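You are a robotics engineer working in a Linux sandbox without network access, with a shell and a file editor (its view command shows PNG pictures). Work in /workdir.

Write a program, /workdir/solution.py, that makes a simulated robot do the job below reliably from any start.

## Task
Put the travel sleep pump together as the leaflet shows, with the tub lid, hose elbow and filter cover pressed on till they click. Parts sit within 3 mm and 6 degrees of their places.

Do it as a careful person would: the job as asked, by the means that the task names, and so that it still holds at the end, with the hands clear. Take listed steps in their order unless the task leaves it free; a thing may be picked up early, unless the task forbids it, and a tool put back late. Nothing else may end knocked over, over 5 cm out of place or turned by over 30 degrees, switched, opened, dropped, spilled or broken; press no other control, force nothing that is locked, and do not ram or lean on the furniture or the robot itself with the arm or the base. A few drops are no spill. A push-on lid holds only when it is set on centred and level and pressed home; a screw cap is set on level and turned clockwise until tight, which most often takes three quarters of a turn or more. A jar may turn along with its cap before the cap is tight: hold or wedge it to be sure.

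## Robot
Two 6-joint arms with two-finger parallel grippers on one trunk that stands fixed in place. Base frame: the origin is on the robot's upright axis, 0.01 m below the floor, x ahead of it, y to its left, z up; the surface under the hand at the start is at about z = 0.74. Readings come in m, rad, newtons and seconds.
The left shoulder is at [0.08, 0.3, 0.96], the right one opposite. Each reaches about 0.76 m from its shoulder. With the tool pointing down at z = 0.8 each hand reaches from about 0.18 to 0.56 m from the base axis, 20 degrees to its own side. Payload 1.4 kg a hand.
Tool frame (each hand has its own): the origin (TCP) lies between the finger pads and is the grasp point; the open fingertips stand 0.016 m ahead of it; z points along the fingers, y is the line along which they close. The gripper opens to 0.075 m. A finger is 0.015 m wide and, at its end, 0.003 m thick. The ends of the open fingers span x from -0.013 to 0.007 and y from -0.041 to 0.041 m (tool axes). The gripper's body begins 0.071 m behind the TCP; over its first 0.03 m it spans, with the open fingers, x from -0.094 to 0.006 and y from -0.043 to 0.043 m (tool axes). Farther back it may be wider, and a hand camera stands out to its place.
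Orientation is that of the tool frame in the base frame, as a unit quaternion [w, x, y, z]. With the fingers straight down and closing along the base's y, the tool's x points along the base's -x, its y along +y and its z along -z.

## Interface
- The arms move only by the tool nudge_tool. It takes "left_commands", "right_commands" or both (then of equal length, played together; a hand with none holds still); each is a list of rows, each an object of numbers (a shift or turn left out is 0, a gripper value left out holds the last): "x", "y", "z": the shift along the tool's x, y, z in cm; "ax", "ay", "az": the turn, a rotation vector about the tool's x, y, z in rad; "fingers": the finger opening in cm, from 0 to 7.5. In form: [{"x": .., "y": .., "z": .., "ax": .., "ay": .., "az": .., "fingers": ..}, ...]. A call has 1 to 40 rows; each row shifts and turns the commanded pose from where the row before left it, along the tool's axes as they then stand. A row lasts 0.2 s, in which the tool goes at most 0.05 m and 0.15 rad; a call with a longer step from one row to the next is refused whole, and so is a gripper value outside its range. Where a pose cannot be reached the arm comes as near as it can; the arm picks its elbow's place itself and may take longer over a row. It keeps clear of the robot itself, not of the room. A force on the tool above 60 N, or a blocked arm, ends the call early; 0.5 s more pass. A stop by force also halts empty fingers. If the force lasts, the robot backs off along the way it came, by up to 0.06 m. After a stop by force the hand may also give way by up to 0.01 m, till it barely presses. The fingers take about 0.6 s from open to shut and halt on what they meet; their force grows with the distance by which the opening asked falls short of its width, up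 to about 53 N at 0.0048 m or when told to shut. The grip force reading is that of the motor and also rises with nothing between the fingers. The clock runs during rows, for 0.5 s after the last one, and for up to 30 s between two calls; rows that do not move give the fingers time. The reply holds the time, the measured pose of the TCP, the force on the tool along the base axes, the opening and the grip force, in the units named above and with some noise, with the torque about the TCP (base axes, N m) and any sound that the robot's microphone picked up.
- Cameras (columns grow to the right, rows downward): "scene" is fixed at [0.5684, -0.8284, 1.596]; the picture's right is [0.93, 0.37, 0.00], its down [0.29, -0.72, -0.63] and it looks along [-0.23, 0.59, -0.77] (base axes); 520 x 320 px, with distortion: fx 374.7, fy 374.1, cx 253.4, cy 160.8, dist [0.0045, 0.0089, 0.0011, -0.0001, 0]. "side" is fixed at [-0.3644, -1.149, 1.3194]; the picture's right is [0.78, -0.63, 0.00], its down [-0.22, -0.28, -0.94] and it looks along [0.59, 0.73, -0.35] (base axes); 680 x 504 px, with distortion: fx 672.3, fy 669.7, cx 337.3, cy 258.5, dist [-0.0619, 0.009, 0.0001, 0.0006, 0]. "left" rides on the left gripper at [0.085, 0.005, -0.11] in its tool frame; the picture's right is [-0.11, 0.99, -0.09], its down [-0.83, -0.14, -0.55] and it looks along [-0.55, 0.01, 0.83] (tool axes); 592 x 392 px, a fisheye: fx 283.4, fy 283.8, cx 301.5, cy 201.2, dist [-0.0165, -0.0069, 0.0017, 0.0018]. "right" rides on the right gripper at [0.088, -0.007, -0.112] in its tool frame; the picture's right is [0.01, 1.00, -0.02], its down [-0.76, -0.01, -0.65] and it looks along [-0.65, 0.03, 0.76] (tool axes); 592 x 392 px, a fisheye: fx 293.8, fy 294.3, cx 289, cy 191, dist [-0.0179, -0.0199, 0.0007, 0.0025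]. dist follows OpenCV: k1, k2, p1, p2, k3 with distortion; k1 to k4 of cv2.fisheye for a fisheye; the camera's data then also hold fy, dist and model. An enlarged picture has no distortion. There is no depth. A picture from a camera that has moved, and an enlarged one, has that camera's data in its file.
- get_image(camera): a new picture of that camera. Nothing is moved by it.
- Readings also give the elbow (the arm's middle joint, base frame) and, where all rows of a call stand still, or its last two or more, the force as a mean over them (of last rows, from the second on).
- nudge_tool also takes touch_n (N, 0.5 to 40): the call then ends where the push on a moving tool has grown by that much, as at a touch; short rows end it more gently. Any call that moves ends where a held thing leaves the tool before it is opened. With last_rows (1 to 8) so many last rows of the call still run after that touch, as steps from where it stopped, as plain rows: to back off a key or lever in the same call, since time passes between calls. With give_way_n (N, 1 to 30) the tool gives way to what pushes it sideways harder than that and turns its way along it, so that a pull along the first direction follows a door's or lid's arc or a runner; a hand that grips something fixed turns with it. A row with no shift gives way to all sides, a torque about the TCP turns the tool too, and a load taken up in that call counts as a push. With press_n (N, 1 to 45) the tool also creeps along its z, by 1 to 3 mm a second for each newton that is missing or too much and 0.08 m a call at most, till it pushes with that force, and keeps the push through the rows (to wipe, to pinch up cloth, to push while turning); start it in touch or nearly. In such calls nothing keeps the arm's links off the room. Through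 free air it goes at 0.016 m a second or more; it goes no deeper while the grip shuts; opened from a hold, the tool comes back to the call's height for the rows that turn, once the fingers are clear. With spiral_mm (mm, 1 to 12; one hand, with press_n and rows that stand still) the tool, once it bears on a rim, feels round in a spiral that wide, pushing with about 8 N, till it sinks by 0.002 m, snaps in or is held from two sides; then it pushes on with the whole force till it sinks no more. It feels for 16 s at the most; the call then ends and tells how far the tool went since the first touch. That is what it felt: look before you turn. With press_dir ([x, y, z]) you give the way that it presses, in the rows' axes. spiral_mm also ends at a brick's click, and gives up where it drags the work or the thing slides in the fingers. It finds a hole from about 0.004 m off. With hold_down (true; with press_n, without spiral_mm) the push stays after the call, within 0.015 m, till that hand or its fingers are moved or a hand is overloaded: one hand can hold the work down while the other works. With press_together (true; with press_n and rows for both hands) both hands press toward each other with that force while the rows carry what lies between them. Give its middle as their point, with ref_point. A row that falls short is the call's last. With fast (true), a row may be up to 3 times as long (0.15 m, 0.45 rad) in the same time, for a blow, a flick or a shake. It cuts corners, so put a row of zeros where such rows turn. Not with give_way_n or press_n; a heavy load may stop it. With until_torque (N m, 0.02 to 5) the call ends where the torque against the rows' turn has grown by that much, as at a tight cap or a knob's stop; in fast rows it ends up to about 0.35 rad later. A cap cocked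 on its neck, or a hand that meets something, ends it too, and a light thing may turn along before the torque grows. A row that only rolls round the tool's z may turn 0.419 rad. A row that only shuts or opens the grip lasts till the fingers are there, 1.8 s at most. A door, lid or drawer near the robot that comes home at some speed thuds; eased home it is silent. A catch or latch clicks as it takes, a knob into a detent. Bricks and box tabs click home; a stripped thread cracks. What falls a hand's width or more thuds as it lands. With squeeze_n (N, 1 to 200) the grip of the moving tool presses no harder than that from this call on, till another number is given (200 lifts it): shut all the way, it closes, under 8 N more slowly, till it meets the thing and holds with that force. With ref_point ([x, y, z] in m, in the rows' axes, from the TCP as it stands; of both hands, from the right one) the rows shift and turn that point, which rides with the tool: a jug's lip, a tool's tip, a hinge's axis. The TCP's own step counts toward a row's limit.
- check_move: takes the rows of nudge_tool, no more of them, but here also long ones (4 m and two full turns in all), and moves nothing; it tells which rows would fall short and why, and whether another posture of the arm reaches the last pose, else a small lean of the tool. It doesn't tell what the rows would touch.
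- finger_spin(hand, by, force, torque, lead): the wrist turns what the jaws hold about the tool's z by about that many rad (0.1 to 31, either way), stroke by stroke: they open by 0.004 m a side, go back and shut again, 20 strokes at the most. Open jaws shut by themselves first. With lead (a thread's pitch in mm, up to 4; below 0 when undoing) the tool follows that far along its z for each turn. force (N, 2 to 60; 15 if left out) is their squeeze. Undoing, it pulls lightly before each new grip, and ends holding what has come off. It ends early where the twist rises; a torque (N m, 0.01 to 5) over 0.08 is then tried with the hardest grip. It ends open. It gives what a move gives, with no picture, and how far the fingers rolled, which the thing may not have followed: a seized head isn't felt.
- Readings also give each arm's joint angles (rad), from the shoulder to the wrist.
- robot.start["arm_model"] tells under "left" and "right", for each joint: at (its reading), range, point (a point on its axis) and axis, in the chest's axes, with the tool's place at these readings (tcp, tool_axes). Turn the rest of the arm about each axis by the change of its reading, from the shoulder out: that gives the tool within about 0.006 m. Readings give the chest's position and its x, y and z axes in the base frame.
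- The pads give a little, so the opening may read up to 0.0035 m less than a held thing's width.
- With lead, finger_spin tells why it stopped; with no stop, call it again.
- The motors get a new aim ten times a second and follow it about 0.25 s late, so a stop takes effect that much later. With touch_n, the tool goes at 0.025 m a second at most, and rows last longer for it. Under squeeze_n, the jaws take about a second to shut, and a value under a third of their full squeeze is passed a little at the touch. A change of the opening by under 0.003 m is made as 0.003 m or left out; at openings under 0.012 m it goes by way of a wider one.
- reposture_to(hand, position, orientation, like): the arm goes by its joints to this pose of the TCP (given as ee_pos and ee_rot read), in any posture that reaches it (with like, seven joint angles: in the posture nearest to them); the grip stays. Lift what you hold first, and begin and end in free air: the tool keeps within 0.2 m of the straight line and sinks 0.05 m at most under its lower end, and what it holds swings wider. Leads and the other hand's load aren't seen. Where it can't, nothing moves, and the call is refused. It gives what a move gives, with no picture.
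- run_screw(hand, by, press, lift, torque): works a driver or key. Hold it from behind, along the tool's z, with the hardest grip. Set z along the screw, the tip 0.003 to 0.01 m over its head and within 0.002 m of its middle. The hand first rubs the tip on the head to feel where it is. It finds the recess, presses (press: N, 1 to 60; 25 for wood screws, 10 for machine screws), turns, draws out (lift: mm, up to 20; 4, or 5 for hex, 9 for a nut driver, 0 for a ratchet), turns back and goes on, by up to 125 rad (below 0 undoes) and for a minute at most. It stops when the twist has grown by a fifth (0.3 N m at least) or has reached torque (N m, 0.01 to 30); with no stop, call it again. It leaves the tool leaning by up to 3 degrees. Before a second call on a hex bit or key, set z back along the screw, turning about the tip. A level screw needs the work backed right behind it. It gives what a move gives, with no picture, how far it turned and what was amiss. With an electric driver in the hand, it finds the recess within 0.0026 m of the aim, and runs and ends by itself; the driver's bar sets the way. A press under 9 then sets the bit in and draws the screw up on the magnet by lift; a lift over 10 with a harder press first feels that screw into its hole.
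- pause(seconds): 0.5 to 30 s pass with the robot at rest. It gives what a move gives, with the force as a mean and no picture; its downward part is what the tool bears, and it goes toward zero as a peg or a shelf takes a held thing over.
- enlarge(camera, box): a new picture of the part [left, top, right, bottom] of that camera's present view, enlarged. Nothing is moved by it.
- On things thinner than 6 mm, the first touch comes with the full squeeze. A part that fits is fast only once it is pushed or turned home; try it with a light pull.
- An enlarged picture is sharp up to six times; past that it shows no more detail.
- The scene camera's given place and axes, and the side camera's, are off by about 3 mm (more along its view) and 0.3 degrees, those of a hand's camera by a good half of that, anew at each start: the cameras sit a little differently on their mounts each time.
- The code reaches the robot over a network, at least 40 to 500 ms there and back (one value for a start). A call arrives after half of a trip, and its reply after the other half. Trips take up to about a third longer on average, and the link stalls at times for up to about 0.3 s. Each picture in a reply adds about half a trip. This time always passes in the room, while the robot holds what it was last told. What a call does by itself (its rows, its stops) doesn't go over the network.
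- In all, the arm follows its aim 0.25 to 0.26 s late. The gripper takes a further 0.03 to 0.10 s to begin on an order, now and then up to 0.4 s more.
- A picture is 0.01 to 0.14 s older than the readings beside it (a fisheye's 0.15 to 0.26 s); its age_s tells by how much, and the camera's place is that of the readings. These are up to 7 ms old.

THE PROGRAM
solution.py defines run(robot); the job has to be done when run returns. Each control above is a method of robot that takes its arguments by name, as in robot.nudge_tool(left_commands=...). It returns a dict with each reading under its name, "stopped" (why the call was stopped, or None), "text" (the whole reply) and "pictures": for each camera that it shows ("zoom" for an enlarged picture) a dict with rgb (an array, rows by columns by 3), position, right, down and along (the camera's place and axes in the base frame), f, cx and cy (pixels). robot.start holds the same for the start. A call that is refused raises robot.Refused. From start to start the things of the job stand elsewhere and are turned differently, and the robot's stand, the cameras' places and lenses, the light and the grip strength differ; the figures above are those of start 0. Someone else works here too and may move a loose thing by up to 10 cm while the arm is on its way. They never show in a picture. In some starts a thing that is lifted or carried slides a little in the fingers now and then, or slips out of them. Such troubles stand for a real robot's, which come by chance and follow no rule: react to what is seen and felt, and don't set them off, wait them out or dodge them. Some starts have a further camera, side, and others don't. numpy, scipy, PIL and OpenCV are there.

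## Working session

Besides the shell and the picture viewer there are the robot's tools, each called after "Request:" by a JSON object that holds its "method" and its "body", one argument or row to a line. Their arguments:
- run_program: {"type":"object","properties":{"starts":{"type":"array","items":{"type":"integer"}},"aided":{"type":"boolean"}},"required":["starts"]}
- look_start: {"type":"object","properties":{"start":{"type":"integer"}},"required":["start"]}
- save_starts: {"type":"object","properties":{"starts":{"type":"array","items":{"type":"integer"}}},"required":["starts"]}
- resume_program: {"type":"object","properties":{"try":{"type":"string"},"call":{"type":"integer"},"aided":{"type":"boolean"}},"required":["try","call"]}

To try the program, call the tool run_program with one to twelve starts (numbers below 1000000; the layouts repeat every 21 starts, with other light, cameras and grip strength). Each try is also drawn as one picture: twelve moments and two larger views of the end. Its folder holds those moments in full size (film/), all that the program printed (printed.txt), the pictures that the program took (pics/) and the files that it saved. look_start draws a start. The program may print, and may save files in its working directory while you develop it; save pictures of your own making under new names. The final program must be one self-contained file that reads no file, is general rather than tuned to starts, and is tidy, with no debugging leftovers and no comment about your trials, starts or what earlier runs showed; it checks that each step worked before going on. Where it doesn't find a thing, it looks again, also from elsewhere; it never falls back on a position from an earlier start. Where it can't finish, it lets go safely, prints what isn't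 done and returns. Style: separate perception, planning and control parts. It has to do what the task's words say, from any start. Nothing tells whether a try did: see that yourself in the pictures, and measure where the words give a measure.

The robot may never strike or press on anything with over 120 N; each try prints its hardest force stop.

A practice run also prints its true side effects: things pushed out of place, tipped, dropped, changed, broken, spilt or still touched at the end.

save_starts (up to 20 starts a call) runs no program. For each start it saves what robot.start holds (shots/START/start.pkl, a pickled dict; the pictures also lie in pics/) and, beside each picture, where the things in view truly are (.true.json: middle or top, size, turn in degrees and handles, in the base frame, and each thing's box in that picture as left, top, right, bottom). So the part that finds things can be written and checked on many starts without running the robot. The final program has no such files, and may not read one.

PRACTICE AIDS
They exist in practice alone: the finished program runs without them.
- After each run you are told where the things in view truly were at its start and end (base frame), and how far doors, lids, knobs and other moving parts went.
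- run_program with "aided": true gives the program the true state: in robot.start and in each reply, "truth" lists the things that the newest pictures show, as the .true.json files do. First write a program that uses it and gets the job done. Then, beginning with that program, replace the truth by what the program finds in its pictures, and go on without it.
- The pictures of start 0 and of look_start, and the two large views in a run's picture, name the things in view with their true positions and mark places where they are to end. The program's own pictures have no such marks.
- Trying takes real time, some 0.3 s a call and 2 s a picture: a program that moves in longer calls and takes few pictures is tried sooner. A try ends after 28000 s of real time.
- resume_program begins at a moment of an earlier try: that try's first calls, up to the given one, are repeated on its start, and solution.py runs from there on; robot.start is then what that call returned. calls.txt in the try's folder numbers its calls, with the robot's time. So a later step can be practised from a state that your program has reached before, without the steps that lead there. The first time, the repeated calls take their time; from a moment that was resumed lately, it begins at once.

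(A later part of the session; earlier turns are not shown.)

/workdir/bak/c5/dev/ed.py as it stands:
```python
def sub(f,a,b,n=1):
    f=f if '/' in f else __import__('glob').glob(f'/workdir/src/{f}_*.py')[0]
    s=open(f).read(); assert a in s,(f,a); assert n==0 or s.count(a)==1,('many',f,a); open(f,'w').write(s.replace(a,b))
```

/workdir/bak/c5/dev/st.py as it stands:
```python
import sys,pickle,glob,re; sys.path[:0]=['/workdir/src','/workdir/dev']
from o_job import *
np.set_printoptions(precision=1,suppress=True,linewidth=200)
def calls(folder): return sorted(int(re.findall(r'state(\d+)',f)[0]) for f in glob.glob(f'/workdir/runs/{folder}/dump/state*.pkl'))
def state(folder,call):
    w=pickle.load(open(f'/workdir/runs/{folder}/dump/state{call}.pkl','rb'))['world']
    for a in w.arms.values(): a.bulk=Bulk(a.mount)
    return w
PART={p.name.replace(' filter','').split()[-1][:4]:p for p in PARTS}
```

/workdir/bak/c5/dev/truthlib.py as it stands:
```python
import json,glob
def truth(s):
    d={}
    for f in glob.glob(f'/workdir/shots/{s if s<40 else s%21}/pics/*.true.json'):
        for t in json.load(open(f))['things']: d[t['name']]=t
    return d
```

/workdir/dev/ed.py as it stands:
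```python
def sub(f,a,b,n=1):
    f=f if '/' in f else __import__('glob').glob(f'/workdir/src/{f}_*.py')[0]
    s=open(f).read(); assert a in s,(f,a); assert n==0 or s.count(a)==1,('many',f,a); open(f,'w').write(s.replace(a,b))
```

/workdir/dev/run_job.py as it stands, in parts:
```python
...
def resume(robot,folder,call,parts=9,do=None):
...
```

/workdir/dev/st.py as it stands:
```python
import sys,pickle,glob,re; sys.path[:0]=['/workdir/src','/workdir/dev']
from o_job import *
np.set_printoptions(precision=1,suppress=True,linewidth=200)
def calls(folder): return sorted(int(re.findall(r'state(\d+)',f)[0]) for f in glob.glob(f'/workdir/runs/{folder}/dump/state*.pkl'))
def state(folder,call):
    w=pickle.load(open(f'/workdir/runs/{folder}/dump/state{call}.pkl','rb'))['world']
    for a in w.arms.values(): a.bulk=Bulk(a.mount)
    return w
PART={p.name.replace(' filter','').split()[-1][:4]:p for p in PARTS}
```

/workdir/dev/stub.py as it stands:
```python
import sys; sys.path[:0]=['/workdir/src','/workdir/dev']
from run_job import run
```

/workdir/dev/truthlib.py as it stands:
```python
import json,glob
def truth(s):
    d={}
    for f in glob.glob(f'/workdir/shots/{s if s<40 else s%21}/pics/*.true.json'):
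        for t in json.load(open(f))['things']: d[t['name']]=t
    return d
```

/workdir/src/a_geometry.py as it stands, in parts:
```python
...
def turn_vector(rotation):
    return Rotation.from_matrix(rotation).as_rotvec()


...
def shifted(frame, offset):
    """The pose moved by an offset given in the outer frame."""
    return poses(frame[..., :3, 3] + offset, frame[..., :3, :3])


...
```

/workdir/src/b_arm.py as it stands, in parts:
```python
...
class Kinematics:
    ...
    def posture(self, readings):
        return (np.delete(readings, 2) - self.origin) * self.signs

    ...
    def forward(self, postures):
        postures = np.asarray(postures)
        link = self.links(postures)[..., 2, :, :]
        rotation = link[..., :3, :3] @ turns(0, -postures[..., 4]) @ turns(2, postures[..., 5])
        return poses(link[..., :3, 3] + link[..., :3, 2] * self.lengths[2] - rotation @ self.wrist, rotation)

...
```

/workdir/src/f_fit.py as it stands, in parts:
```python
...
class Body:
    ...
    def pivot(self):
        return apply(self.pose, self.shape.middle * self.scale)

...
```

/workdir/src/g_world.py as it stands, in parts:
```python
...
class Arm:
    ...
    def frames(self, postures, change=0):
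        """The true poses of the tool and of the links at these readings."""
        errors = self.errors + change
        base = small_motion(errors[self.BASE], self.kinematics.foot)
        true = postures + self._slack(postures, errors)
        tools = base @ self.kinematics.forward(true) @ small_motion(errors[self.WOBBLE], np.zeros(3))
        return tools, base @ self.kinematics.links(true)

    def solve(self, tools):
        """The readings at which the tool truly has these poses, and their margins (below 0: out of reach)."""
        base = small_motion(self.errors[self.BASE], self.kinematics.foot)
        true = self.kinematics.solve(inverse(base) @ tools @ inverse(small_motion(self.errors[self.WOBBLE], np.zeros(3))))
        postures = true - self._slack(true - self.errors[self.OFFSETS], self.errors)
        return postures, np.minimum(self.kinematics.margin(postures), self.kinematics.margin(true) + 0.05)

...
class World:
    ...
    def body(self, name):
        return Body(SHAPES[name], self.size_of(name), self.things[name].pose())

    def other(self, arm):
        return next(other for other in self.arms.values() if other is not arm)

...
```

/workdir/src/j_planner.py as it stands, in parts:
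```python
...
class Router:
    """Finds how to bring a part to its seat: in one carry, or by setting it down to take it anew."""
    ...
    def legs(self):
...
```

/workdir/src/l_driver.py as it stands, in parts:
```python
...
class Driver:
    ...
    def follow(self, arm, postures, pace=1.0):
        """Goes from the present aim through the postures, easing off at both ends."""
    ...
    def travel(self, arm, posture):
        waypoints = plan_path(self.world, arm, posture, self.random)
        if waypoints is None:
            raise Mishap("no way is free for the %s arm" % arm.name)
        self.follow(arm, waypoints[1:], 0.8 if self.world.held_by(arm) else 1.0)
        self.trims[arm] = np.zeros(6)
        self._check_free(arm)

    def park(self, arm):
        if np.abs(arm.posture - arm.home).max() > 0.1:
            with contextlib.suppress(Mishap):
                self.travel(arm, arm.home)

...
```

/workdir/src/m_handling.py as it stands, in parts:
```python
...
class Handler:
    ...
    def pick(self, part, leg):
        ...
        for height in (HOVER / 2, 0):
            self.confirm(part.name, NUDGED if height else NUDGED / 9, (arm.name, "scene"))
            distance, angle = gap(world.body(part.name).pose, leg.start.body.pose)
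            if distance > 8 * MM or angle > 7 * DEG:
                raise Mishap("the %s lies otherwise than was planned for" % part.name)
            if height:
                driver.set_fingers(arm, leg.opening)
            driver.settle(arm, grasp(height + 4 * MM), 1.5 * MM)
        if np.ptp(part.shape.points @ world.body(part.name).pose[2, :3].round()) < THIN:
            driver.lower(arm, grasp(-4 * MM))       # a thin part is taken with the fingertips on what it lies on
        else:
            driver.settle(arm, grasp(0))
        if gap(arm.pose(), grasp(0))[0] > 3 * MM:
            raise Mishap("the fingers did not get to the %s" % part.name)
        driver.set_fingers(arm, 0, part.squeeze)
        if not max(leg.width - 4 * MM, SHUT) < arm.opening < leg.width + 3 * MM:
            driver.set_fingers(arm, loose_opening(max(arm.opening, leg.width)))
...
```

```bash
cd /workdir && grep "== step tub seal" runs/033_start79/trace.txt | head -2; cat > solution.py <<'E'
import sys; sys.path[:0]=['/workdir/src','/workdir/dev']
from run_job import *
def do(j):
    part=PARTS[2]; w=j.world; h=j.handler; d=j.driver
    leg=Router(w,part,j.random).legs()[0]; h.pick(part,leg); arm=leg.arm
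    d.park(w.other(arm))
    q0=np.array([21.06,56,41.45,70,14.51,-54.27])*DEG; T0=arm.frames(q0)[0]; out=np.array([math.cos(q0[0]),math.sin(q0[0]),0])
    d.travel(arm,arm.solve(shifted(T0,-.15*out))[0])
    for r in (-.15,-.1,-.06,-.03,-.015,0,.01,0,-.03,-.06,-.15):
        d.follow(arm,[arm.solve(shifted(T0,r*out))[0]],.5)
        R=j.robot.get_image(camera='right'); t=[x for x in R['truth'] if x['name']=='tub seal'][0]
        print(r,(np.array(t['middle'])-w.body('tub seal').pivot())*1e3,arm.posture/DEG,(arm.kinematics.posture(np.array(d.reply['right_joint angles']))-arm.posture)/DEG)
def run(robot): resume(robot,'033_start79',CALL,do=do)
E
C=$(grep "== step tub seal" runs/033_start79/trace.txt | sed -n 2p | awk '{print $6}'); sed -i "s/CALL/$C/" solution.py; echo $C
```

```text
== step tub seal call 212 cpu 78
== step tub seal call 247 cpu 90
247
```

Request:
{"method": "resume_program", "body": {
  "try": "033_start79",
  "call": 247,
  "aided": true
}}

```text
start 79: the program ran to its end; ended at 405 s after 14 calls; force stops 0; side effects: none; picture: runs/036_start79/film.png
truly, at the start (base frame, m): travel sleep pump middle [0.514, -0.083, 0.787], turned -7.0 degrees; water tub middle [0.598, 0.247, 0.778], turned 122.0 degrees; baffle middle [0.431, 0.142, 0.773], turned -58.0 degrees; tub seal middle [0.583, 0.143, 0.76], turned 95.0 degrees; pleated filter middle [0.659, -0.255, 0.762], turned -134.0 degrees; coarse filter middle [0.529, -0.408, 0.762], turned -129.0 degrees; tub lid middle [0.447, 0.231, 0.775], turned 95.0 degrees; hose elbow middle [0.507, -0.279, 0.76], turned -144.0 degrees; filter cover middle [0.633, -0.38, 0.765], turned -25.0 degrees; parts board middle [0.515, 0.187, 0.75], turned 95.0 degrees; parts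 board middle [0.582, -0.343, 0.748], turned 116.0 degrees
truly, at the end (base frame, m): travel sleep pump middle [0.514, -0.083, 0.787], turned -7.0 degrees; water tub middle [0.581, -0.09, 0.786], turned 173.0 degrees; baffle middle [0.581, -0.09, 0.786], turned -7.0 degrees; tub seal middle [0.293, -0.001, 0.743], turned 0.0 degrees; pleated filter middle [0.659, -0.255, 0.762], turned -134.0 degrees; coarse filter middle [0.529, -0.408, 0.762], turned -129.0 degrees; tub lid middle [0.447, 0.231, 0.775], turned 95.0 degrees; hose elbow middle [0.507, -0.279, 0.76], turned -144.0 degrees; filter cover middle [0.633, -0.38, 0.765], turned -25.0 degrees; parts board middle [0.515, 0.187, 0.75], turned 95.0 degrees; parts board middle [0.582, -0.343, 0.748], turned 116.0 degrees
Traceback (most recent call last):
  File "/workdir/dev/run_job.py", line 53, in resume
    if do: do(j)
           ~~^^^
  File "solution.py", line 5, in do
    leg=Router(w,part,j.random).legs()[0]; h.pick(part,leg); arm=leg.arm
                                           ~~~~~~^^^^^^^^^^
  File "/workdir/src/m_handling.py", line 89, in pick
    raise Mishap("the fingers did not get to the %s" % part.name)
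l_driver.Mishap: the fingers did not get to the tub seal
```

```bash
cd /workdir && python - <<'E'
import sys; sys.path.insert(0,'dev')
from ed import sub
sub('m','np.ptp(part.shape.points @','np.ptp(part.shape.ends @')
E
```

```text
(no output)
```

Request:
{"method": "resume_program", "body": {
  "try": "033_start79",
  "call": 247,
  "aided": true
}}

```text
start 79: the program ran to its end; ended at 417 s after 20 calls; force stops 0; side effects: pump seal is still touched; picture: runs/037_start79/film.png
truly, at the start (base frame, m): travel sleep pump middle [0.514, -0.083, 0.787], turned -7.0 degrees; water tub middle [0.598, 0.247, 0.778], turned 122.0 degrees; baffle middle [0.431, 0.142, 0.773], turned -58.0 degrees; tub seal middle [0.583, 0.143, 0.76], turned 95.0 degrees; pleated filter middle [0.659, -0.255, 0.762], turned -134.0 degrees; coarse filter middle [0.529, -0.408, 0.762], turned -129.0 degrees; tub lid middle [0.447, 0.231, 0.775], turned 95.0 degrees; hose elbow middle [0.507, -0.279, 0.76], turned -144.0 degrees; filter cover middle [0.633, -0.38, 0.765], turned -25.0 degrees; parts board middle [0.515, 0.187, 0.75], turned 95.0 degrees; parts board middle [0.582, -0.343, 0.748], turned 116.0 degrees
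truly, at the end (base frame, m): travel sleep pump middle [0.514, -0.083, 0.787], turned -7.0 degrees; water tub middle [0.581, -0.09, 0.786], turned 173.0 degrees; baffle middle [0.581, -0.09, 0.786], turned -7.0 degrees; tub seal middle [0.436, -0.141, 0.872], turned -7.0 degrees; pleated filter middle [0.659, -0.255, 0.762], turned -134.0 degrees; coarse filter middle [0.529, -0.408, 0.762], turned -129.0 degrees; tub lid middle [0.447, 0.231, 0.775], turned 95.0 degrees; hose elbow middle [0.507, -0.279, 0.76], turned -144.0 degrees; filter cover middle [0.633, -0.38, 0.765], turned -25.0 degrees; parts board middle [0.582, -0.343, 0.748], turned 116.0 degrees; parts board middle [0.515, 0.187, 0.75], turned 95.0 degrees; leaflet middle [0.828, -0.024, 0.871], turned -83.0 degrees
Traceback (most recent call last):
  File "/workdir/dev/run_job.py", line 53, in resume
    if do: do(j)
           ~~^^^
  File "solution.py", line 12, in do
    print(r,(np.array(t['middle'])-w.body('tub seal').pivot())*1e3,arm.posture/DEG,(arm.kinematics.posture(np.array(d.reply['right_joint angles']))-arm.posture)/DEG)
                      ~^^^^^^^^^^
KeyError: 'middle'
```

```bash
cd /workdir && head -c 400 shots/0/pics/000_scene.true.json | tr -d ' \n'; echo; grep -n "truth" dev/truthlib.py | head -5; sed -i "s/t\['middle'\]/t.get('middle') or t.get('centre') or t.get('center') or t.get('position') or t.get('at') or t['pos']/" solution.py
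```

```text
{"time_s":0.0,"things":[{"name":"travelsleeppump","centre":[0.428,-0.25,0.788],"size":[0.221,0.141,0.097],"yaw":-9.0,"tilt":0,"foot_top_z":[0.74,0.837],"box":[238,145,331,230]},{"name":"watertub","centre":[0.469,-0.509,0.779],"size":[0.06,0.116,0.062],"yaw":-32.0,"tilt":0,"foot_top_z":[0.748,0.81],"box":[235,249,294,309]},{"name":"baffle","centre
2:def truth(s):
```

Request:
{"method": "resume_program", "body": {
  "try": "033_start79",
  "call": 247,
  "aided": true
}}

```text
start 79: the program ran to its end; ended at 436 s after 40 calls; force stops 0; side effects: pump seal is still touched; picture: runs/038_start79/film.png
truly, at the start (base frame, m): travel sleep pump middle [0.514, -0.083, 0.787], turned -7.0 degrees; water tub middle [0.598, 0.247, 0.778], turned 122.0 degrees; baffle middle [0.431, 0.142, 0.773], turned -58.0 degrees; tub seal middle [0.583, 0.143, 0.76], turned 95.0 degrees; pleated filter middle [0.659, -0.255, 0.762], turned -134.0 degrees; coarse filter middle [0.529, -0.408, 0.762], turned -129.0 degrees; tub lid middle [0.447, 0.231, 0.775], turned 95.0 degrees; hose elbow middle [0.507, -0.279, 0.76], turned -144.0 degrees; filter cover middle [0.633, -0.38, 0.765], turned -25.0 degrees; parts board middle [0.515, 0.187, 0.75], turned 95.0 degrees; parts board middle [0.582, -0.343, 0.748], turned 116.0 degrees
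truly, at the end (base frame, m): travel sleep pump middle [0.514, -0.083, 0.787], turned -7.0 degrees; water tub middle [0.581, -0.09, 0.786], turned 173.0 degrees; baffle middle [0.581, -0.09, 0.786], turned -7.0 degrees; tub seal middle [0.436, -0.142, 0.871], turned -8.0 degrees; pleated filter middle [0.659, -0.255, 0.762], turned -134.0 degrees; coarse filter middle [0.529, -0.408, 0.762], turned -129.0 degrees; tub lid middle [0.447, 0.231, 0.775], turned 95.0 degrees; hose elbow middle [0.507, -0.279, 0.76], turned -144.0 degrees; filter cover middle [0.633, -0.38, 0.765], turned -25.0 degrees; parts board middle [0.582, -0.343, 0.748], turned 116.0 degrees; parts board middle [0.515, 0.187, 0.75], turned 95.0 degrees; leaflet middle [0.828, -0.024, 0.871], turned -83.0 degrees
-0.15 [ 1.4  0.3 -1.6] [ 21.2  17.8 103.2  46.8  14.1 -54.1] [-0.1  0.1 -0.   0.   0.1 -0.1]
-0.1 [ 1.9  0.2 -2. ] [ 21.   28.3  88.3  50.7  14.2 -54.3] [-0.   0.  -0.1  0.1  0.  -0. ]
-0.06 [ 2.2 -0.7 -2.3] [ 21.1  37.4  73.8  56.1  14.3 -54.3] [ 0.  -0.   0.  -0.2 -0.1  0. ]
-0.03 [ 0.3 -2.1 -2.8] [ 21.2  45.1  60.9  61.   14.1 -54.3] [-0.   0.1 -0.3  0.1  0.1 -0.1]
-0.015 [-3.2 -3.5 -4.7] [ 21.2  50.   52.3  64.7  14.1 -54.4] [ 0.   0.1 -0.2  0.1 -0.  -0. ]
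0 [-7.1 -6.2 -6.9] [ 21.1  56.3  40.7  70.1  14.1 -54.6] [ 0.1  0.  -0.   0.  -0.1  0.1]
0.01 [-10.8  -8.1  -9. ] [ 21.2  61.6  30.6  74.9  14.1 -54.5] [-0.   0.2 -0.4  0.2 -0.   0. ]
0 [-6.4 -6.8 -7.3] [ 21.2  56.4  41.2  70.2  14.1 -54.4] [-0.   0.1 -0.1  0.1 -0.   0. ]
-0.03 [ 0.5 -3.7 -4.7] [ 21.2  45.8  60.3  61.7  14.2 -54.3] [ 0.   0.1 -0.   0.  -0.  -0. ]
-0.06 [ 1.5 -1.1 -2.7] [ 21.   37.9  73.5  56.4  14.2 -54.3] [ 0.  -0.   0.1 -0.  -0.   0.1]
-0.15 [ 2.4 -0.8 -1.6] [ 21.1  17.9 103.4  46.4  14.2 -54.2] [ 0.1  0.1 -0.   0.1 -0.1  0.1]
```

```bash
cd /workdir/dev && cat > /tmp/t.py <<'E'
import sys; sys.path[:0]=['/workdir/dev']
from st import *
w=state('033_start79',247); a=w.arms['right']; k=a.kinematics
print(k.lengths*1e3,k.zeros/DEG,k.wrist*1e3); print(a.errors[:12]/DEG,a.errors[12:15]*1e3,a.errors[15:18]/DEG)
for l in open('/workdir/runs/038_start79/printed.txt'):
    v=list(map(float,re.findall(r'-?\d+\.?\d*',l)))
    if len(v)<10: continue
    q=np.array(v[4:10])*DEG; out=np.array([math.cos(q[0]),math.sin(q[0]),0]); A=np.array([out,np.cross(UP,out),UP])
    b=(a.frames(q)[0]-k.forward(q))[:3,3]*1e3; print(v[5:8],'belief-read',A@b,'truth-read',A@(b+v[1:4]),A@turn_vector(a.frames(q)[0][:3,:3]@k.forward(q)[:3,:3].T)/DEG)
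for f in sorted(glob.glob('/workdir/runs/03[0-3]_*')):
    f=f.split('/')[-1]; w=state(f,calls(f)[-1])
    for a in w.arms.values(): print(f[-2:],a.name[0],a.errors[:6]/DEG,a.errors[7:11]/DEG,a.errors[12:15]*1e3,a.errors[15:18]/DEG)
E
python /tmp/t.py | head -42
```

```text
[264.  252.3  73.9] [ -0.  -13.8  -0. ] [ -44.    -0.  -166.4]
[ 0.2 -0.3  0.8  4.2  0.4 -6.   0.  -0.5 -0.5 -0.8  0.2 -0. ] [18.7  2.9 -4. ] [-0.  -0.8  0. ]
[17.8, 103.2, 46.8] belief-read [ 0.1 -4.6 -3.8] truth-read [ 1.5 -4.9 -5.4] [-1.   2.8  6. ]
[28.3, 88.3, 50.7] belief-read [ 0.4 -4.4 -3.3] truth-read [ 2.2 -4.9 -5.3] [-1.   2.8  6. ]
[37.4, 73.8, 56.1] belief-read [ 0.7 -4.3 -2.9] truth-read [ 2.5 -5.7 -5.2] [-1.   2.8  6. ]
[45.1, 60.9, 61.0] belief-read [ 1.1 -4.2 -2.7] truth-read [ 0.6 -6.3 -5.5] [-1.   2.8  6. ]
[50.0, 52.3, 64.7] belief-read [ 1.3 -4.2 -2.5] truth-read [-2.9 -6.3 -7.2] [-1.   2.9  6. ]
[56.3, 40.7, 70.1] belief-read [ 1.7 -4.1 -2.3] truth-read [-7.2 -7.3 -9.2] [-1.   2.9  6. ]
[61.6, 30.6, 74.9] belief-read [ 2.  -4.1 -2.1] truth-read [-11.   -7.7 -11.1] [-1.   2.9  6. ]
[56.4, 41.2, 70.2] belief-read [ 1.7 -4.2 -2.1] truth-read [-6.7 -8.2 -9.4] [-1.   2.9  6. ]
[45.8, 60.3, 61.7] belief-read [ 1.1 -4.3 -2.5] truth-read [ 0.2 -7.9 -7.2] [-1.   2.8  6. ]
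[37.9, 73.5, 56.4] belief-read [ 0.7 -4.3 -2.8] truth-read [ 1.7 -5.8 -5.5] [-1.   2.8  6. ]
[17.9, 103.4, 46.4] belief-read [ 0.1 -4.6 -3.8] truth-read [ 2.1 -6.2 -5.4] [-1.   2.8  6. ]
49 l [-0.  -0.3 -0.   3.1  0.9 -1.1] [-1.1 -0.2 -0.8 -2.2] [ 9.3 -0.2 -3.9] [-0.  -0.5 -0. ]
49 r [-1.  -0.6 -0.1 -0.1  3.   0.9] [-1.3 -0.5 -3.1 -1.2] [-1.2 -2.6 -2.6] [-0.1 -0.  -0. ]
51 l [-0.2  0.3 -0.7  4.7  0.6 -1.3] [-2.5 -0.  -2.7 -2.8] [10.8  2.8 -6.6] [-0.1 -1.1 -0. ]
51 r [ 0.2  0.2 -0.1 -0.2 -0.3 -1.4] [-0.9 -0.6 -2.8 -2.6] [-2.4  1.4 -2.1] [-0.1 -0.8  0. ]
52 l [ 1.2 -0.3  0.5  2.6 -3.   1.9] [-1.6 -0.3  0.  -0.5] [ 1.5  0.5 -1.1] [ 0.5 -0.8  0. ]
52 r [-0.6 -0.2  0.2  2.5  0.9  1.9] [-0.5 -0.2 -4.5 -3. ] [ 3.7 -0.9 -1.2] [ 0.1 -0.2 -0. ]
53 l [ 0.5 -0.   0.6 -2.5 -1.7  2.6] [-1.  -0.1 -2.5 -0.3] [-4.5  1.5 -2. ] [ 0.1 -0.8  0. ]
53 r [-0.5 -0.2  0.3  0.6  0.8  1. ] [-1.  -0.3 -1.  -1.3] [ 6.  -0.3 -1. ] [-0.4 -0.3 -0. ]
54 l [ 0.3  0.1  0.1  1.6 -2.2 -2.2] [-0.8 -0.9 -3.  -2. ] [ 9.   3.  -1.5] [ 0.1 -0.8  0. ]
54 r [ 0.4  0.2  0.1 -2.2 -0.8 -0.6] [-1.5 -0.1 -2.6 -6.7] [-7.1 -1.7 -1.2] [ 0.2 -1.2  0. ]
55 l [ 0.3 -1.3  1.1 -5.5 -1.8  0.3] [-2.7 -1.1  5.1 -3.6] [-9.9  2.7  0.5] [ 0.4 -0.9  0. ]
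55 r [-0.1 -0.1  0.3 -2.8 -0.7  0.8] [-1.1 -0.3 -3.8 -2.3] [-4.1  2.6 -1.3] [ 0.2 -0.9 -0. ]
56 l [ 0.6  0.1  0.4  1.  -1.7 -1.9] [-1.  -0.5 -2.5 -0.7] [ 4.8 -2.4 -1.5] [ 0.2 -1.2  0. ]
56 r [ 0.6 -0.4  0.5 -1.4 -2.6 -2.9] [-1.  -0.3 -2.7 -0.7] [-4.6  1.1 -0.4] [ 0.3 -0.8  0. ]
57 l [ 1.2  0.   0.2  2.7 -2.4 -3.1] [-1.2 -0.9 -1.4 -1.3] [12.   4.  -5.2] [ 0.3 -0.8  0. ]
57 r [-0.  -1.6  1.9 -5.4  0.9  3.3] [-3.  -1.1  3.6 -3.7] [-10.4  -2.3   1.7] [ 0.1 -0.6 -0. ]
58 l [ 0.2  0.8 -0.6  3.1  1.7 -2.5] [-2.8  0.6 -1.2 -0.9] [-1.9 -2.7 -2. ] [ 0.1 -1.5  0. ]
58 r [-0.1  0.9 -0.5  4.5  0.5 -5.8] [-2.3  1.9  2.  -1.7] [ 4.5 -1.9 -2.9] [ 0.  -0.7 -0. ]
59 l [-0.5  0.6 -0.8  4.   2.5  2.7] [-1.4 -0.7 -6.  -0.5] [13.2 -4.2 -7.2] [ 0.1 -1.1 -0. ]
59 r [ 0.4  0.3 -0.1 -1.1 -1.9  0.7] [-0.6 -0.3 -3.1 -3.5] [-3.9  1.1 -2.2] [ 0.1 -0.6  0. ]
60 l [ 0.4  0.7 -0.7  1.5 -0.6  0.5] [-0.1  0.7 -3.7 -2. ] [-4.9  0.2 -3.2] [ 0.3 -0.8  0. ]
60 r [ 0.8  0.2 -1.8  7.2 -0.3 -3.9] [-1.5 -0.6 -7.3 -7.7] [ 12.   -0.7 -10.7] [ 0.1 -1.3  0. ]
61 l [ 0.1  0.1 -0.6  2.2  0.6 -1.4] [-0.4 -1.  -2.9 -1. ] [ 2.5  0.4 -1.4] [ 0.2 -0.5  0. ]
61 r [-0.1 -0.2  0.7  1.2 -0.   2.5] [-1.1 -0.3 -4.5 -1.4] [ 3.8  0.2 -0.5] [-0.1 -0.8 -0. ]
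62 l [ 0.8  0.5 -0.1  2.6 -0.7 -6.5] [-1.3 -0.5 -1.7 -0.8] [ 7.8  2.5 -5. ] [-0.2 -1.4  0. ]
62 r [-0.2 -0.   0.1 -0.   0.8  0.8] [-0.3 -0.7 -1.8 -2.3] [-0.3 -3.2 -0.7] [-0.2 -0.2 -0. ]
63 l [-0.5 -0.  -0.2 -2.8  0.3 -1.7] [-1.6  0.8 -3.6 -2.7] [ 4.1  1.6 -0.8] [ 0.  -0.5 -0. ]
63 r [-0.2 -0.9  0.4 -4.9  0.1  2.6] [-1.8 -0.2  0.6 -2.9] [-6.  -3.7  0.2] [-0.1 -0.2 -0. ]
70 l [-0.  -0.1  0.1  2.9  1.  -1.4] [-0.8 -0.2 -3.3 -0.6] [10.1  0.5 -3.3] [-0.1 -0.6 -0. ]
```

```bash
cd /workdir && mkdir -p bak/c7 && cp src/* bak/c7/ 2>/dev/null; cp dev/stub.py solution.py; wc -l src/*.py; cat src/b_arm.py src/g_world.py
```

```text
    96 src/a_geometry.py
    96 src/b_arm.py
    54 src/c_camera.py
   148 src/d_shape.py
   270 src/e_things.py
   186 src/f_fit.py
   191 src/g_world.py
    96 src/h_eyes.py
   250 src/i_search.py
   275 src/j_planner.py
   132 src/k_paths.py
   181 src/l_driver.py
   217 src/m_handling.py
   124 src/n_survey.py
   118 src/o_job.py
  2434 total
from a_geometry import *  # build: drop

# ======================================================================================
# Models: the arms, the cameras and the things of the job.
# ======================================================================================

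HANDS = ("left", "right")
LEAST_BEND = 0.2                            # an elbow straighter than this follows its aim badly
FINGERS_DOWN = np.diag([-1.0, 1.0, -1.0])


class Kinematics:
    """Closed-form kinematics of one arm: a swivel, three pitch joints, a wrist swing and a roll.

    Postures are held as (swivel, shoulder, elbow, pitch, swing, roll). Swivel is the azimuth of
    the arm's plane, and swing and roll are zero with the tool square to that plane."""

    def __init__(self, model, chest):
        used = [0, 1, 3, 4, 5, 6]
        at, limits = np.array(model["at"])[used], np.array(model["range"])[used]
        points, axes = np.array(model["point"])[used] + chest, np.array(model["axis"])[used]
        tool = pose(np.array(model["tcp"]) + chest, np.array(model["tool_axes"]).T)
        outward = np.cross(axes[1], UP)
        wrist = points[5] + axes[5] * np.dot(points[4] - points[5], axes[5])
        links = np.diff([points[1], points[2], points[3], wrist], axis=0)
        self.foot = np.array([*points[0, :2], points[1, 2]])
        self.shoulder_offset = np.dot(points[1] - points[0], outward)
        self.lengths = np.linalg.norm(links, axis=1)
        self.zeros = wrap(np.arctan2(links @ outward, links[:, 2]) - np.cumsum(at[1:4]))
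        self.wrist = apply(inverse(tool), wrist)
        self.signs = np.sign([axes[0, 2], 1, 1, 1, np.dot(axes[4], np.cross(links[2], axes[1])),
                              np.dot(axes[5], tool[:3, 2])])
        self.origin = np.array([0, 0, 0, 0, math.pi / 2, 0])
        self.limits = np.sort((limits - self.origin[:, None]) * self.signs[:, None], axis=1)

    def posture(self, readings):
        return (np.delete(readings, 2) - self.origin) * self.signs

    def skeleton(self, postures):
        """Shoulder, elbow, pitch joint and wrist centre: (..., 4, 3)."""
        postures = np.asarray(postures)
        angles = np.cumsum(postures[..., 1:4], axis=-1) + self.zeros
        lead = np.zeros(angles.shape[:-1] + (1,))
        out = self.shoulder_offset + np.concatenate([lead, np.cumsum(self.lengths * np.sin(angles), -1)], -1)
        rise = np.concatenate([lead, np.cumsum(self.lengths * np.cos(angles), -1)], -1)
        swivel = postures[..., :1]
        return self.foot + np.stack([out * np.cos(swivel), out * np.sin(swivel), rise], axis=-1)

    def links(self, postures):
        """Frames of the upper arm, the forearm and the wrist link, each with z along the link."""
        postures = np.asarray(postures)
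        angles = np.cumsum(postures[..., 1:4], axis=-1) + self.zeros
        return poses(self.skeleton(postures)[..., :3, :], turns(2, postures[..., :1]) @ turns(1, angles))

    def forward(self, postures):
        postures = np.asarray(postures)
        link = self.links(postures)[..., 2, :, :]
        rotation = link[..., :3, :3] @ turns(0, -postures[..., 4]) @ turns(2, postures[..., 5])
        return poses(link[..., :3, 3] + link[..., :3, 2] * self.lengths[2] - rotation @ self.wrist, rotation)

    def levers(self, postures, point):
        """How a point of the tool moves for a turn of each joint: (..., 6, 3)."""
        tool, links = self.forward(postures), self.links(postures)
        side = links[..., 0, :3, 1]
        axes = np.stack([UP + 0 * side, side, side, side, -links[..., 2, :3, 0], tool[..., :3, 2]], axis=-2)
        joints = self.skeleton(postures)[..., [0, 0, 1, 2, 3, 3], :]
        joints[..., 0, :] = self.foot
        return np.cross(axes, (tool[..., :3, :3] @ point + tool[..., :3, 3])[..., None, :] - joints)

    def margin(self, postures):
        """How far (rad) postures stay from the nearest joint limit and from a straight elbow."""
        bend = postures[..., 2] + self.zeros[1] - self.zeros[0]
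        free = np.minimum(postures - self.limits[:, 0], self.limits[:, 1] - postures).min(axis=-1)
        return np.minimum(free, bend - LEAST_BEND)

    def solve(self, tools):
        """Postures for tool poses; the elbow is straight where a pose is out of reach."""
        tools = np.asarray(tools)
        along, across = tools[..., :3, 2], tools[..., :3, 0]
        wrist = tools[..., :3, 3] + tools[..., :3, :3] @ self.wrist - self.foot
        swivel = np.arctan2(wrist[..., 1], wrist[..., 0])
        outward = np.stack([np.cos(swivel), np.sin(swivel), 0 * swivel], axis=-1)
        side = np.cross(UP, outward)
        swing = np.arcsin(np.clip((along * side).sum(-1), -1, 1))
        lean = np.arctan2((along * outward).sum(-1), along[..., 2]) % (2 * math.pi)
        square = outward * np.cos(lean)[..., None] - UP * np.sin(lean)[..., None]
        roll = np.arctan2((np.cross(square, across) * along).sum(-1), (square * across).sum(-1))
        upper, fore, last = self.lengths
        out = np.hypot(wrist[..., 0], wrist[..., 1]) - self.shoulder_offset - last * np.sin(lean)
        rise = wrist[..., 2] - last * np.cos(lean)
        cosine = (out ** 2 + rise ** 2 - upper ** 2 - fore ** 2) / (2 * upper * fore)
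        bend = np.arccos(np.clip(cosine, -1, 1))
        first = np.arctan2(out, rise) - np.arctan2(fore * np.sin(bend), upper + fore * np.cos(bend))
        sums = np.stack([first, first + bend, lean], axis=-1) - self.zeros
        pitches = np.diff(sums, axis=-1, prepend=0)
        return np.concatenate([swivel[..., None], pitches, swing[..., None], roll[..., None]], axis=-1)
from f_fit import *  # build: drop


class Frame:
    """A rigid frame with an uncertain pose in its parent; its six numbers are a small motion about `middle`."""

    size = 6

    def __init__(self, parent, anchor, middle=np.zeros(3)):
        self.parent, self.anchor, self.middle = parent, anchor, middle

    def local(self, change):
        return small_motion(change, apply(self.anchor, self.middle)) @ self.anchor

    def absorb(self, change):
        self.anchor = self.local(change)

    def pose(self):
        return self.parent.pose() @ self.anchor if self.parent else self.anchor


class Arm:
    """An arm's readings, and the errors that lie between them and where the tool truly is."""

    OFFSETS, SAG, BASE, WOBBLE = (slice(start, start + 6) for start in range(0, 24, 6))
    WOBBLE_SPREAD = np.array([1.5 * MM] * 3 + [0.35 * DEG] * 3)
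    SPREAD = np.array([0.02, 0.02, 0.02, 0.05, 0.045, 0.04, 1e-4, 0.03, 0.03, 0.08, 0.08, 1e-4,
                       0.01, 0.004, 0.004, 0.01, 0.015, 0.003, *WOBBLE_SPREAD])
    WEIGHT_AT = np.array([-0.04, 0, -0.1])
    size, parent = len(SPREAD), None

    def __init__(self, name, start):
        self.name = name
        self.kinematics = Kinematics(start["arm_model"][name], np.array(start["chest position"]))
        self.errors = np.zeros(self.size)
        self.posture = self.home = self.kinematics.solve(self.read_tool(start))
        self.opening = start[name + "_opening"]
        self.mount = inverse(self.read_tool(start)) @ Picture(start["pictures"][name]).pose
        self.bulk = Bulk(self.mount)

    def read_tool(self, reply):
        rotation = Rotation.from_quat(np.roll(reply[self.name + "_ee_rot"], -1))
        return pose(reply[self.name + "_ee_pos"], rotation.as_matrix())

    def _slack(self, postures, errors):
        return errors[self.OFFSETS] + errors[self.SAG] * self.kinematics.levers(postures, self.WEIGHT_AT)[..., 2]

    def frames(self, postures, change=0):
        """The true poses of the tool and of the links at these readings."""
        errors = self.errors + change
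        base = small_motion(errors[self.BASE], self.kinematics.foot)
        true = postures + self._slack(postures, errors)
        tools = base @ self.kinematics.forward(true) @ small_motion(errors[self.WOBBLE], np.zeros(3))
        return tools, base @ self.kinematics.links(true)

    def solve(self, tools):
        """The readings at which the tool truly has these poses, and their margins (below 0: out of reach)."""
        base = small_motion(self.errors[self.BASE], self.kinematics.foot)
        true = self.kinematics.solve(inverse(base) @ tools @ inverse(small_motion(self.errors[self.WOBBLE], np.zeros(3))))
        postures = true - self._slack(true - self.errors[self.OFFSETS], self.errors)
        return postures, np.minimum(self.kinematics.margin(postures), self.kinematics.margin(true) + 0.05)

    def local(self, change):
        return self.frames(self.posture, change)[0]

    def absorb(self, change):
        self.errors = self.errors + change

    def pose(self):
        return self.local(0)

    def blocks(self, posture=None):
        return self.bulk.blocks(*self.frames(self.posture if posture is None else posture), self.opening)

    def skin(self, postures, openings):
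        return self.bulk.skin(*self.frames(postures), openings)

    def room_to_itself(self, postures):
        """How much nearer the hand may come to its own upper arm."""
        tools = inverse(self.kinematics.links(postures)[:, 0]) @ self.kinematics.forward(postures)
        planes = np.array(self.bulk.links[0].planes)
        return (apply(tools, self.bulk.outermost) @ planes[:, :3].T - planes[:, 3]).max(axis=2).min(axis=1) - 10 * MM


class World:
    """What is believed of the arms, the cameras and the things: a Kalman filter over all their errors.

    The first number of the state is the size of the things against their nominal one."""

    def __init__(self, start):
        self.scale = 1.0
        self.covariance = np.array([[0.05 ** 2]])
        self.spans = {}
        self.arms = {hand: Arm(hand, start) for hand in HANDS}
        self.cameras, self.things = {}, {}
        for arm in self.arms.values():
            self._enrol(arm, np.diag(arm.SPREAD ** 2))
        for name, data in start["pictures"].items():
            arm = self.arms.get(name)
            self.cameras[name] = Frame(arm, arm.mount if arm else Picture(data).pose)
            self._enrol(self.cameras[name], spread(2.5 * MM, 0.2 * DEG) if arm else spread(4 * MM, 0.35 * DEG))
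        across = np.concatenate([arm.skin(arm.posture[None], WIDEST)[0, :, 1] for arm in self.arms.values()])
        self.free_sides = across.min() - 15 * MM, across.max() + 15 * MM    # no wall stands between these

    def _enrol(self, frame, doubt):
        if frame not in self.spans:
            self.spans[frame] = slice(len(self.covariance), len(self.covariance) + frame.size)
            self.covariance = np.pad(self.covariance, (0, frame.size))
        span = self.spans[frame]
        self.covariance[span], self.covariance[:, span] = 0, 0
        self.covariance[span, span] = doubt

    def put(self, name, frame, doubt, parent=None):
        """Takes a thing to be at this pose from now on, riding on the parent; the doubt is in the parent's axes."""
        thing = self.things.setdefault(name, Frame(None, frame, SHAPES[name].middle * self.size_of(name)))
        thing.parent, thing.anchor = parent, inverse(parent.pose()) @ frame if parent else frame
        self._enrol(thing, doubt)

    def forget(self, name):
        self.things.pop(name, None)

    def loosen(self, name, doubt):
        span = self.spans[self.things[name]]
        self.covariance[span, span] += doubt

    def size_of(self, name):
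        return 1.0 if name == LEAFLET else self.scale

    def body(self, name):
        return Body(SHAPES[name], self.size_of(name), self.things[name].pose())

    def other(self, arm):
        return next(other for other in self.arms.values() if other is not arm)

    def held_by(self, arm):
        return next((name for name, thing in self.things.items() if thing.parent is arm), None)

    def holder(self, name):
        return next((arm for arm in self.arms.values() if self.held_by(arm) == name), None)

    def table_height(self):
        return self.things[PUMP].pose()[2, 3]

    def seats(self, part):
        return self.things[PUMP].pose() @ poses((part.seat + part.symmetries[:, :3, 3]) * self.scale,
                                                part.symmetries[:, :3, :3])

    def nearest_seat(self, part, frame):
        return min(self.seats(part), key=lambda seat: gap(seat, frame)[1])

    def move_arm(self, arm, posture):
        """A new reading. The part of the arm's error that no model explains fades as the joints travel."""
        kept = math.exp(-np.abs(posture - arm.posture).sum() / 0.8)
        arm.posture = posture
        arm.errors[arm.WOBBLE] *= kept
        wobble = np.arange(len(self.covariance))[self.spans[arm]][arm.WOBBLE]
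        self.covariance[wobble] *= kept
        self.covariance[:, wobble] *= kept
        self.covariance[wobble, wobble] += (1 - kept ** 2) * arm.WOBBLE_SPREAD ** 2

    def rates(self, frame, pivot):
        """The small motion of a frame, about the pivot, for a change in each number of the state."""
        rates = np.zeros((6, len(self.covariance)))
        while frame:
            outer = frame.parent.pose() if frame.parent else np.eye(4)
            back = inverse(frame.pose())
            for column, change in enumerate(np.eye(frame.size) * 1e-5, self.spans[frame].start):
                motion = (outer @ frame.local(change) @ back - np.eye(4)) / 1e-5
                rates[:, column] = [*apply(motion, pivot), motion[2, 1], motion[0, 2], motion[1, 0]]
            frame = frame.parent
        return rates

    def seen_rates(self, name, camera):
        """The same for a thing as a camera sees it: a larger thing looks like a nearer one."""
        pivot, eye = self.body(name).pivot(), self.cameras[camera]
        rates = self.rates(self.things[name], pivot) - self.rates(eye, pivot)
        rates[:3, 0] = (eye.pose() - self.things[name].pose())[:3, 3] / self.scale * (name != LEAFLET)
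        return rates

    def doubt(self, rates):
        return rates @ self.covariance @ rates.T

    def learn(self, rates, motion, noise, keep_doubt=False):
        gain = np.linalg.solve(self.doubt(rates) + noise, rates @ self.covariance).T
        change = gain @ motion
        if not keep_doubt:
            rest = np.eye(len(change)) - gain @ rates
            self.covariance = rest @ self.covariance @ rest.T + gain @ noise @ gain.T
        self.scale += change[0]
        for frame, span in self.spans.items():
            frame.absorb(change[span])
```

```bash
cd /workdir && cat runs/038_start79/printed.txt | head -80
```

```text
-0.15 [ 1.4  0.3 -1.6] [ 21.2  17.8 103.2  46.8  14.1 -54.1] [-0.1  0.1 -0.   0.   0.1 -0.1]
-0.1 [ 1.9  0.2 -2. ] [ 21.   28.3  88.3  50.7  14.2 -54.3] [-0.   0.  -0.1  0.1  0.  -0. ]
-0.06 [ 2.2 -0.7 -2.3] [ 21.1  37.4  73.8  56.1  14.3 -54.3] [ 0.  -0.   0.  -0.2 -0.1  0. ]
-0.03 [ 0.3 -2.1 -2.8] [ 21.2  45.1  60.9  61.   14.1 -54.3] [-0.   0.1 -0.3  0.1  0.1 -0.1]
-0.015 [-3.2 -3.5 -4.7] [ 21.2  50.   52.3  64.7  14.1 -54.4] [ 0.   0.1 -0.2  0.1 -0.  -0. ]
0 [-7.1 -6.2 -6.9] [ 21.1  56.3  40.7  70.1  14.1 -54.6] [ 0.1  0.  -0.   0.  -0.1  0.1]
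0.01 [-10.8  -8.1  -9. ] [ 21.2  61.6  30.6  74.9  14.1 -54.5] [-0.   0.2 -0.4  0.2 -0.   0. ]
0 [-6.4 -6.8 -7.3] [ 21.2  56.4  41.2  70.2  14.1 -54.4] [-0.   0.1 -0.1  0.1 -0.   0. ]
-0.03 [ 0.5 -3.7 -4.7] [ 21.2  45.8  60.3  61.7  14.2 -54.3] [ 0.   0.1 -0.   0.  -0.  -0. ]
-0.06 [ 1.5 -1.1 -2.7] [ 21.   37.9  73.5  56.4  14.2 -54.3] [ 0.  -0.   0.1 -0.  -0.   0.1]
-0.15 [ 2.4 -0.8 -1.6] [ 21.1  17.9 103.4  46.4  14.2 -54.2] [ 0.1  0.1 -0.   0.1 -0.1  0.1]
```

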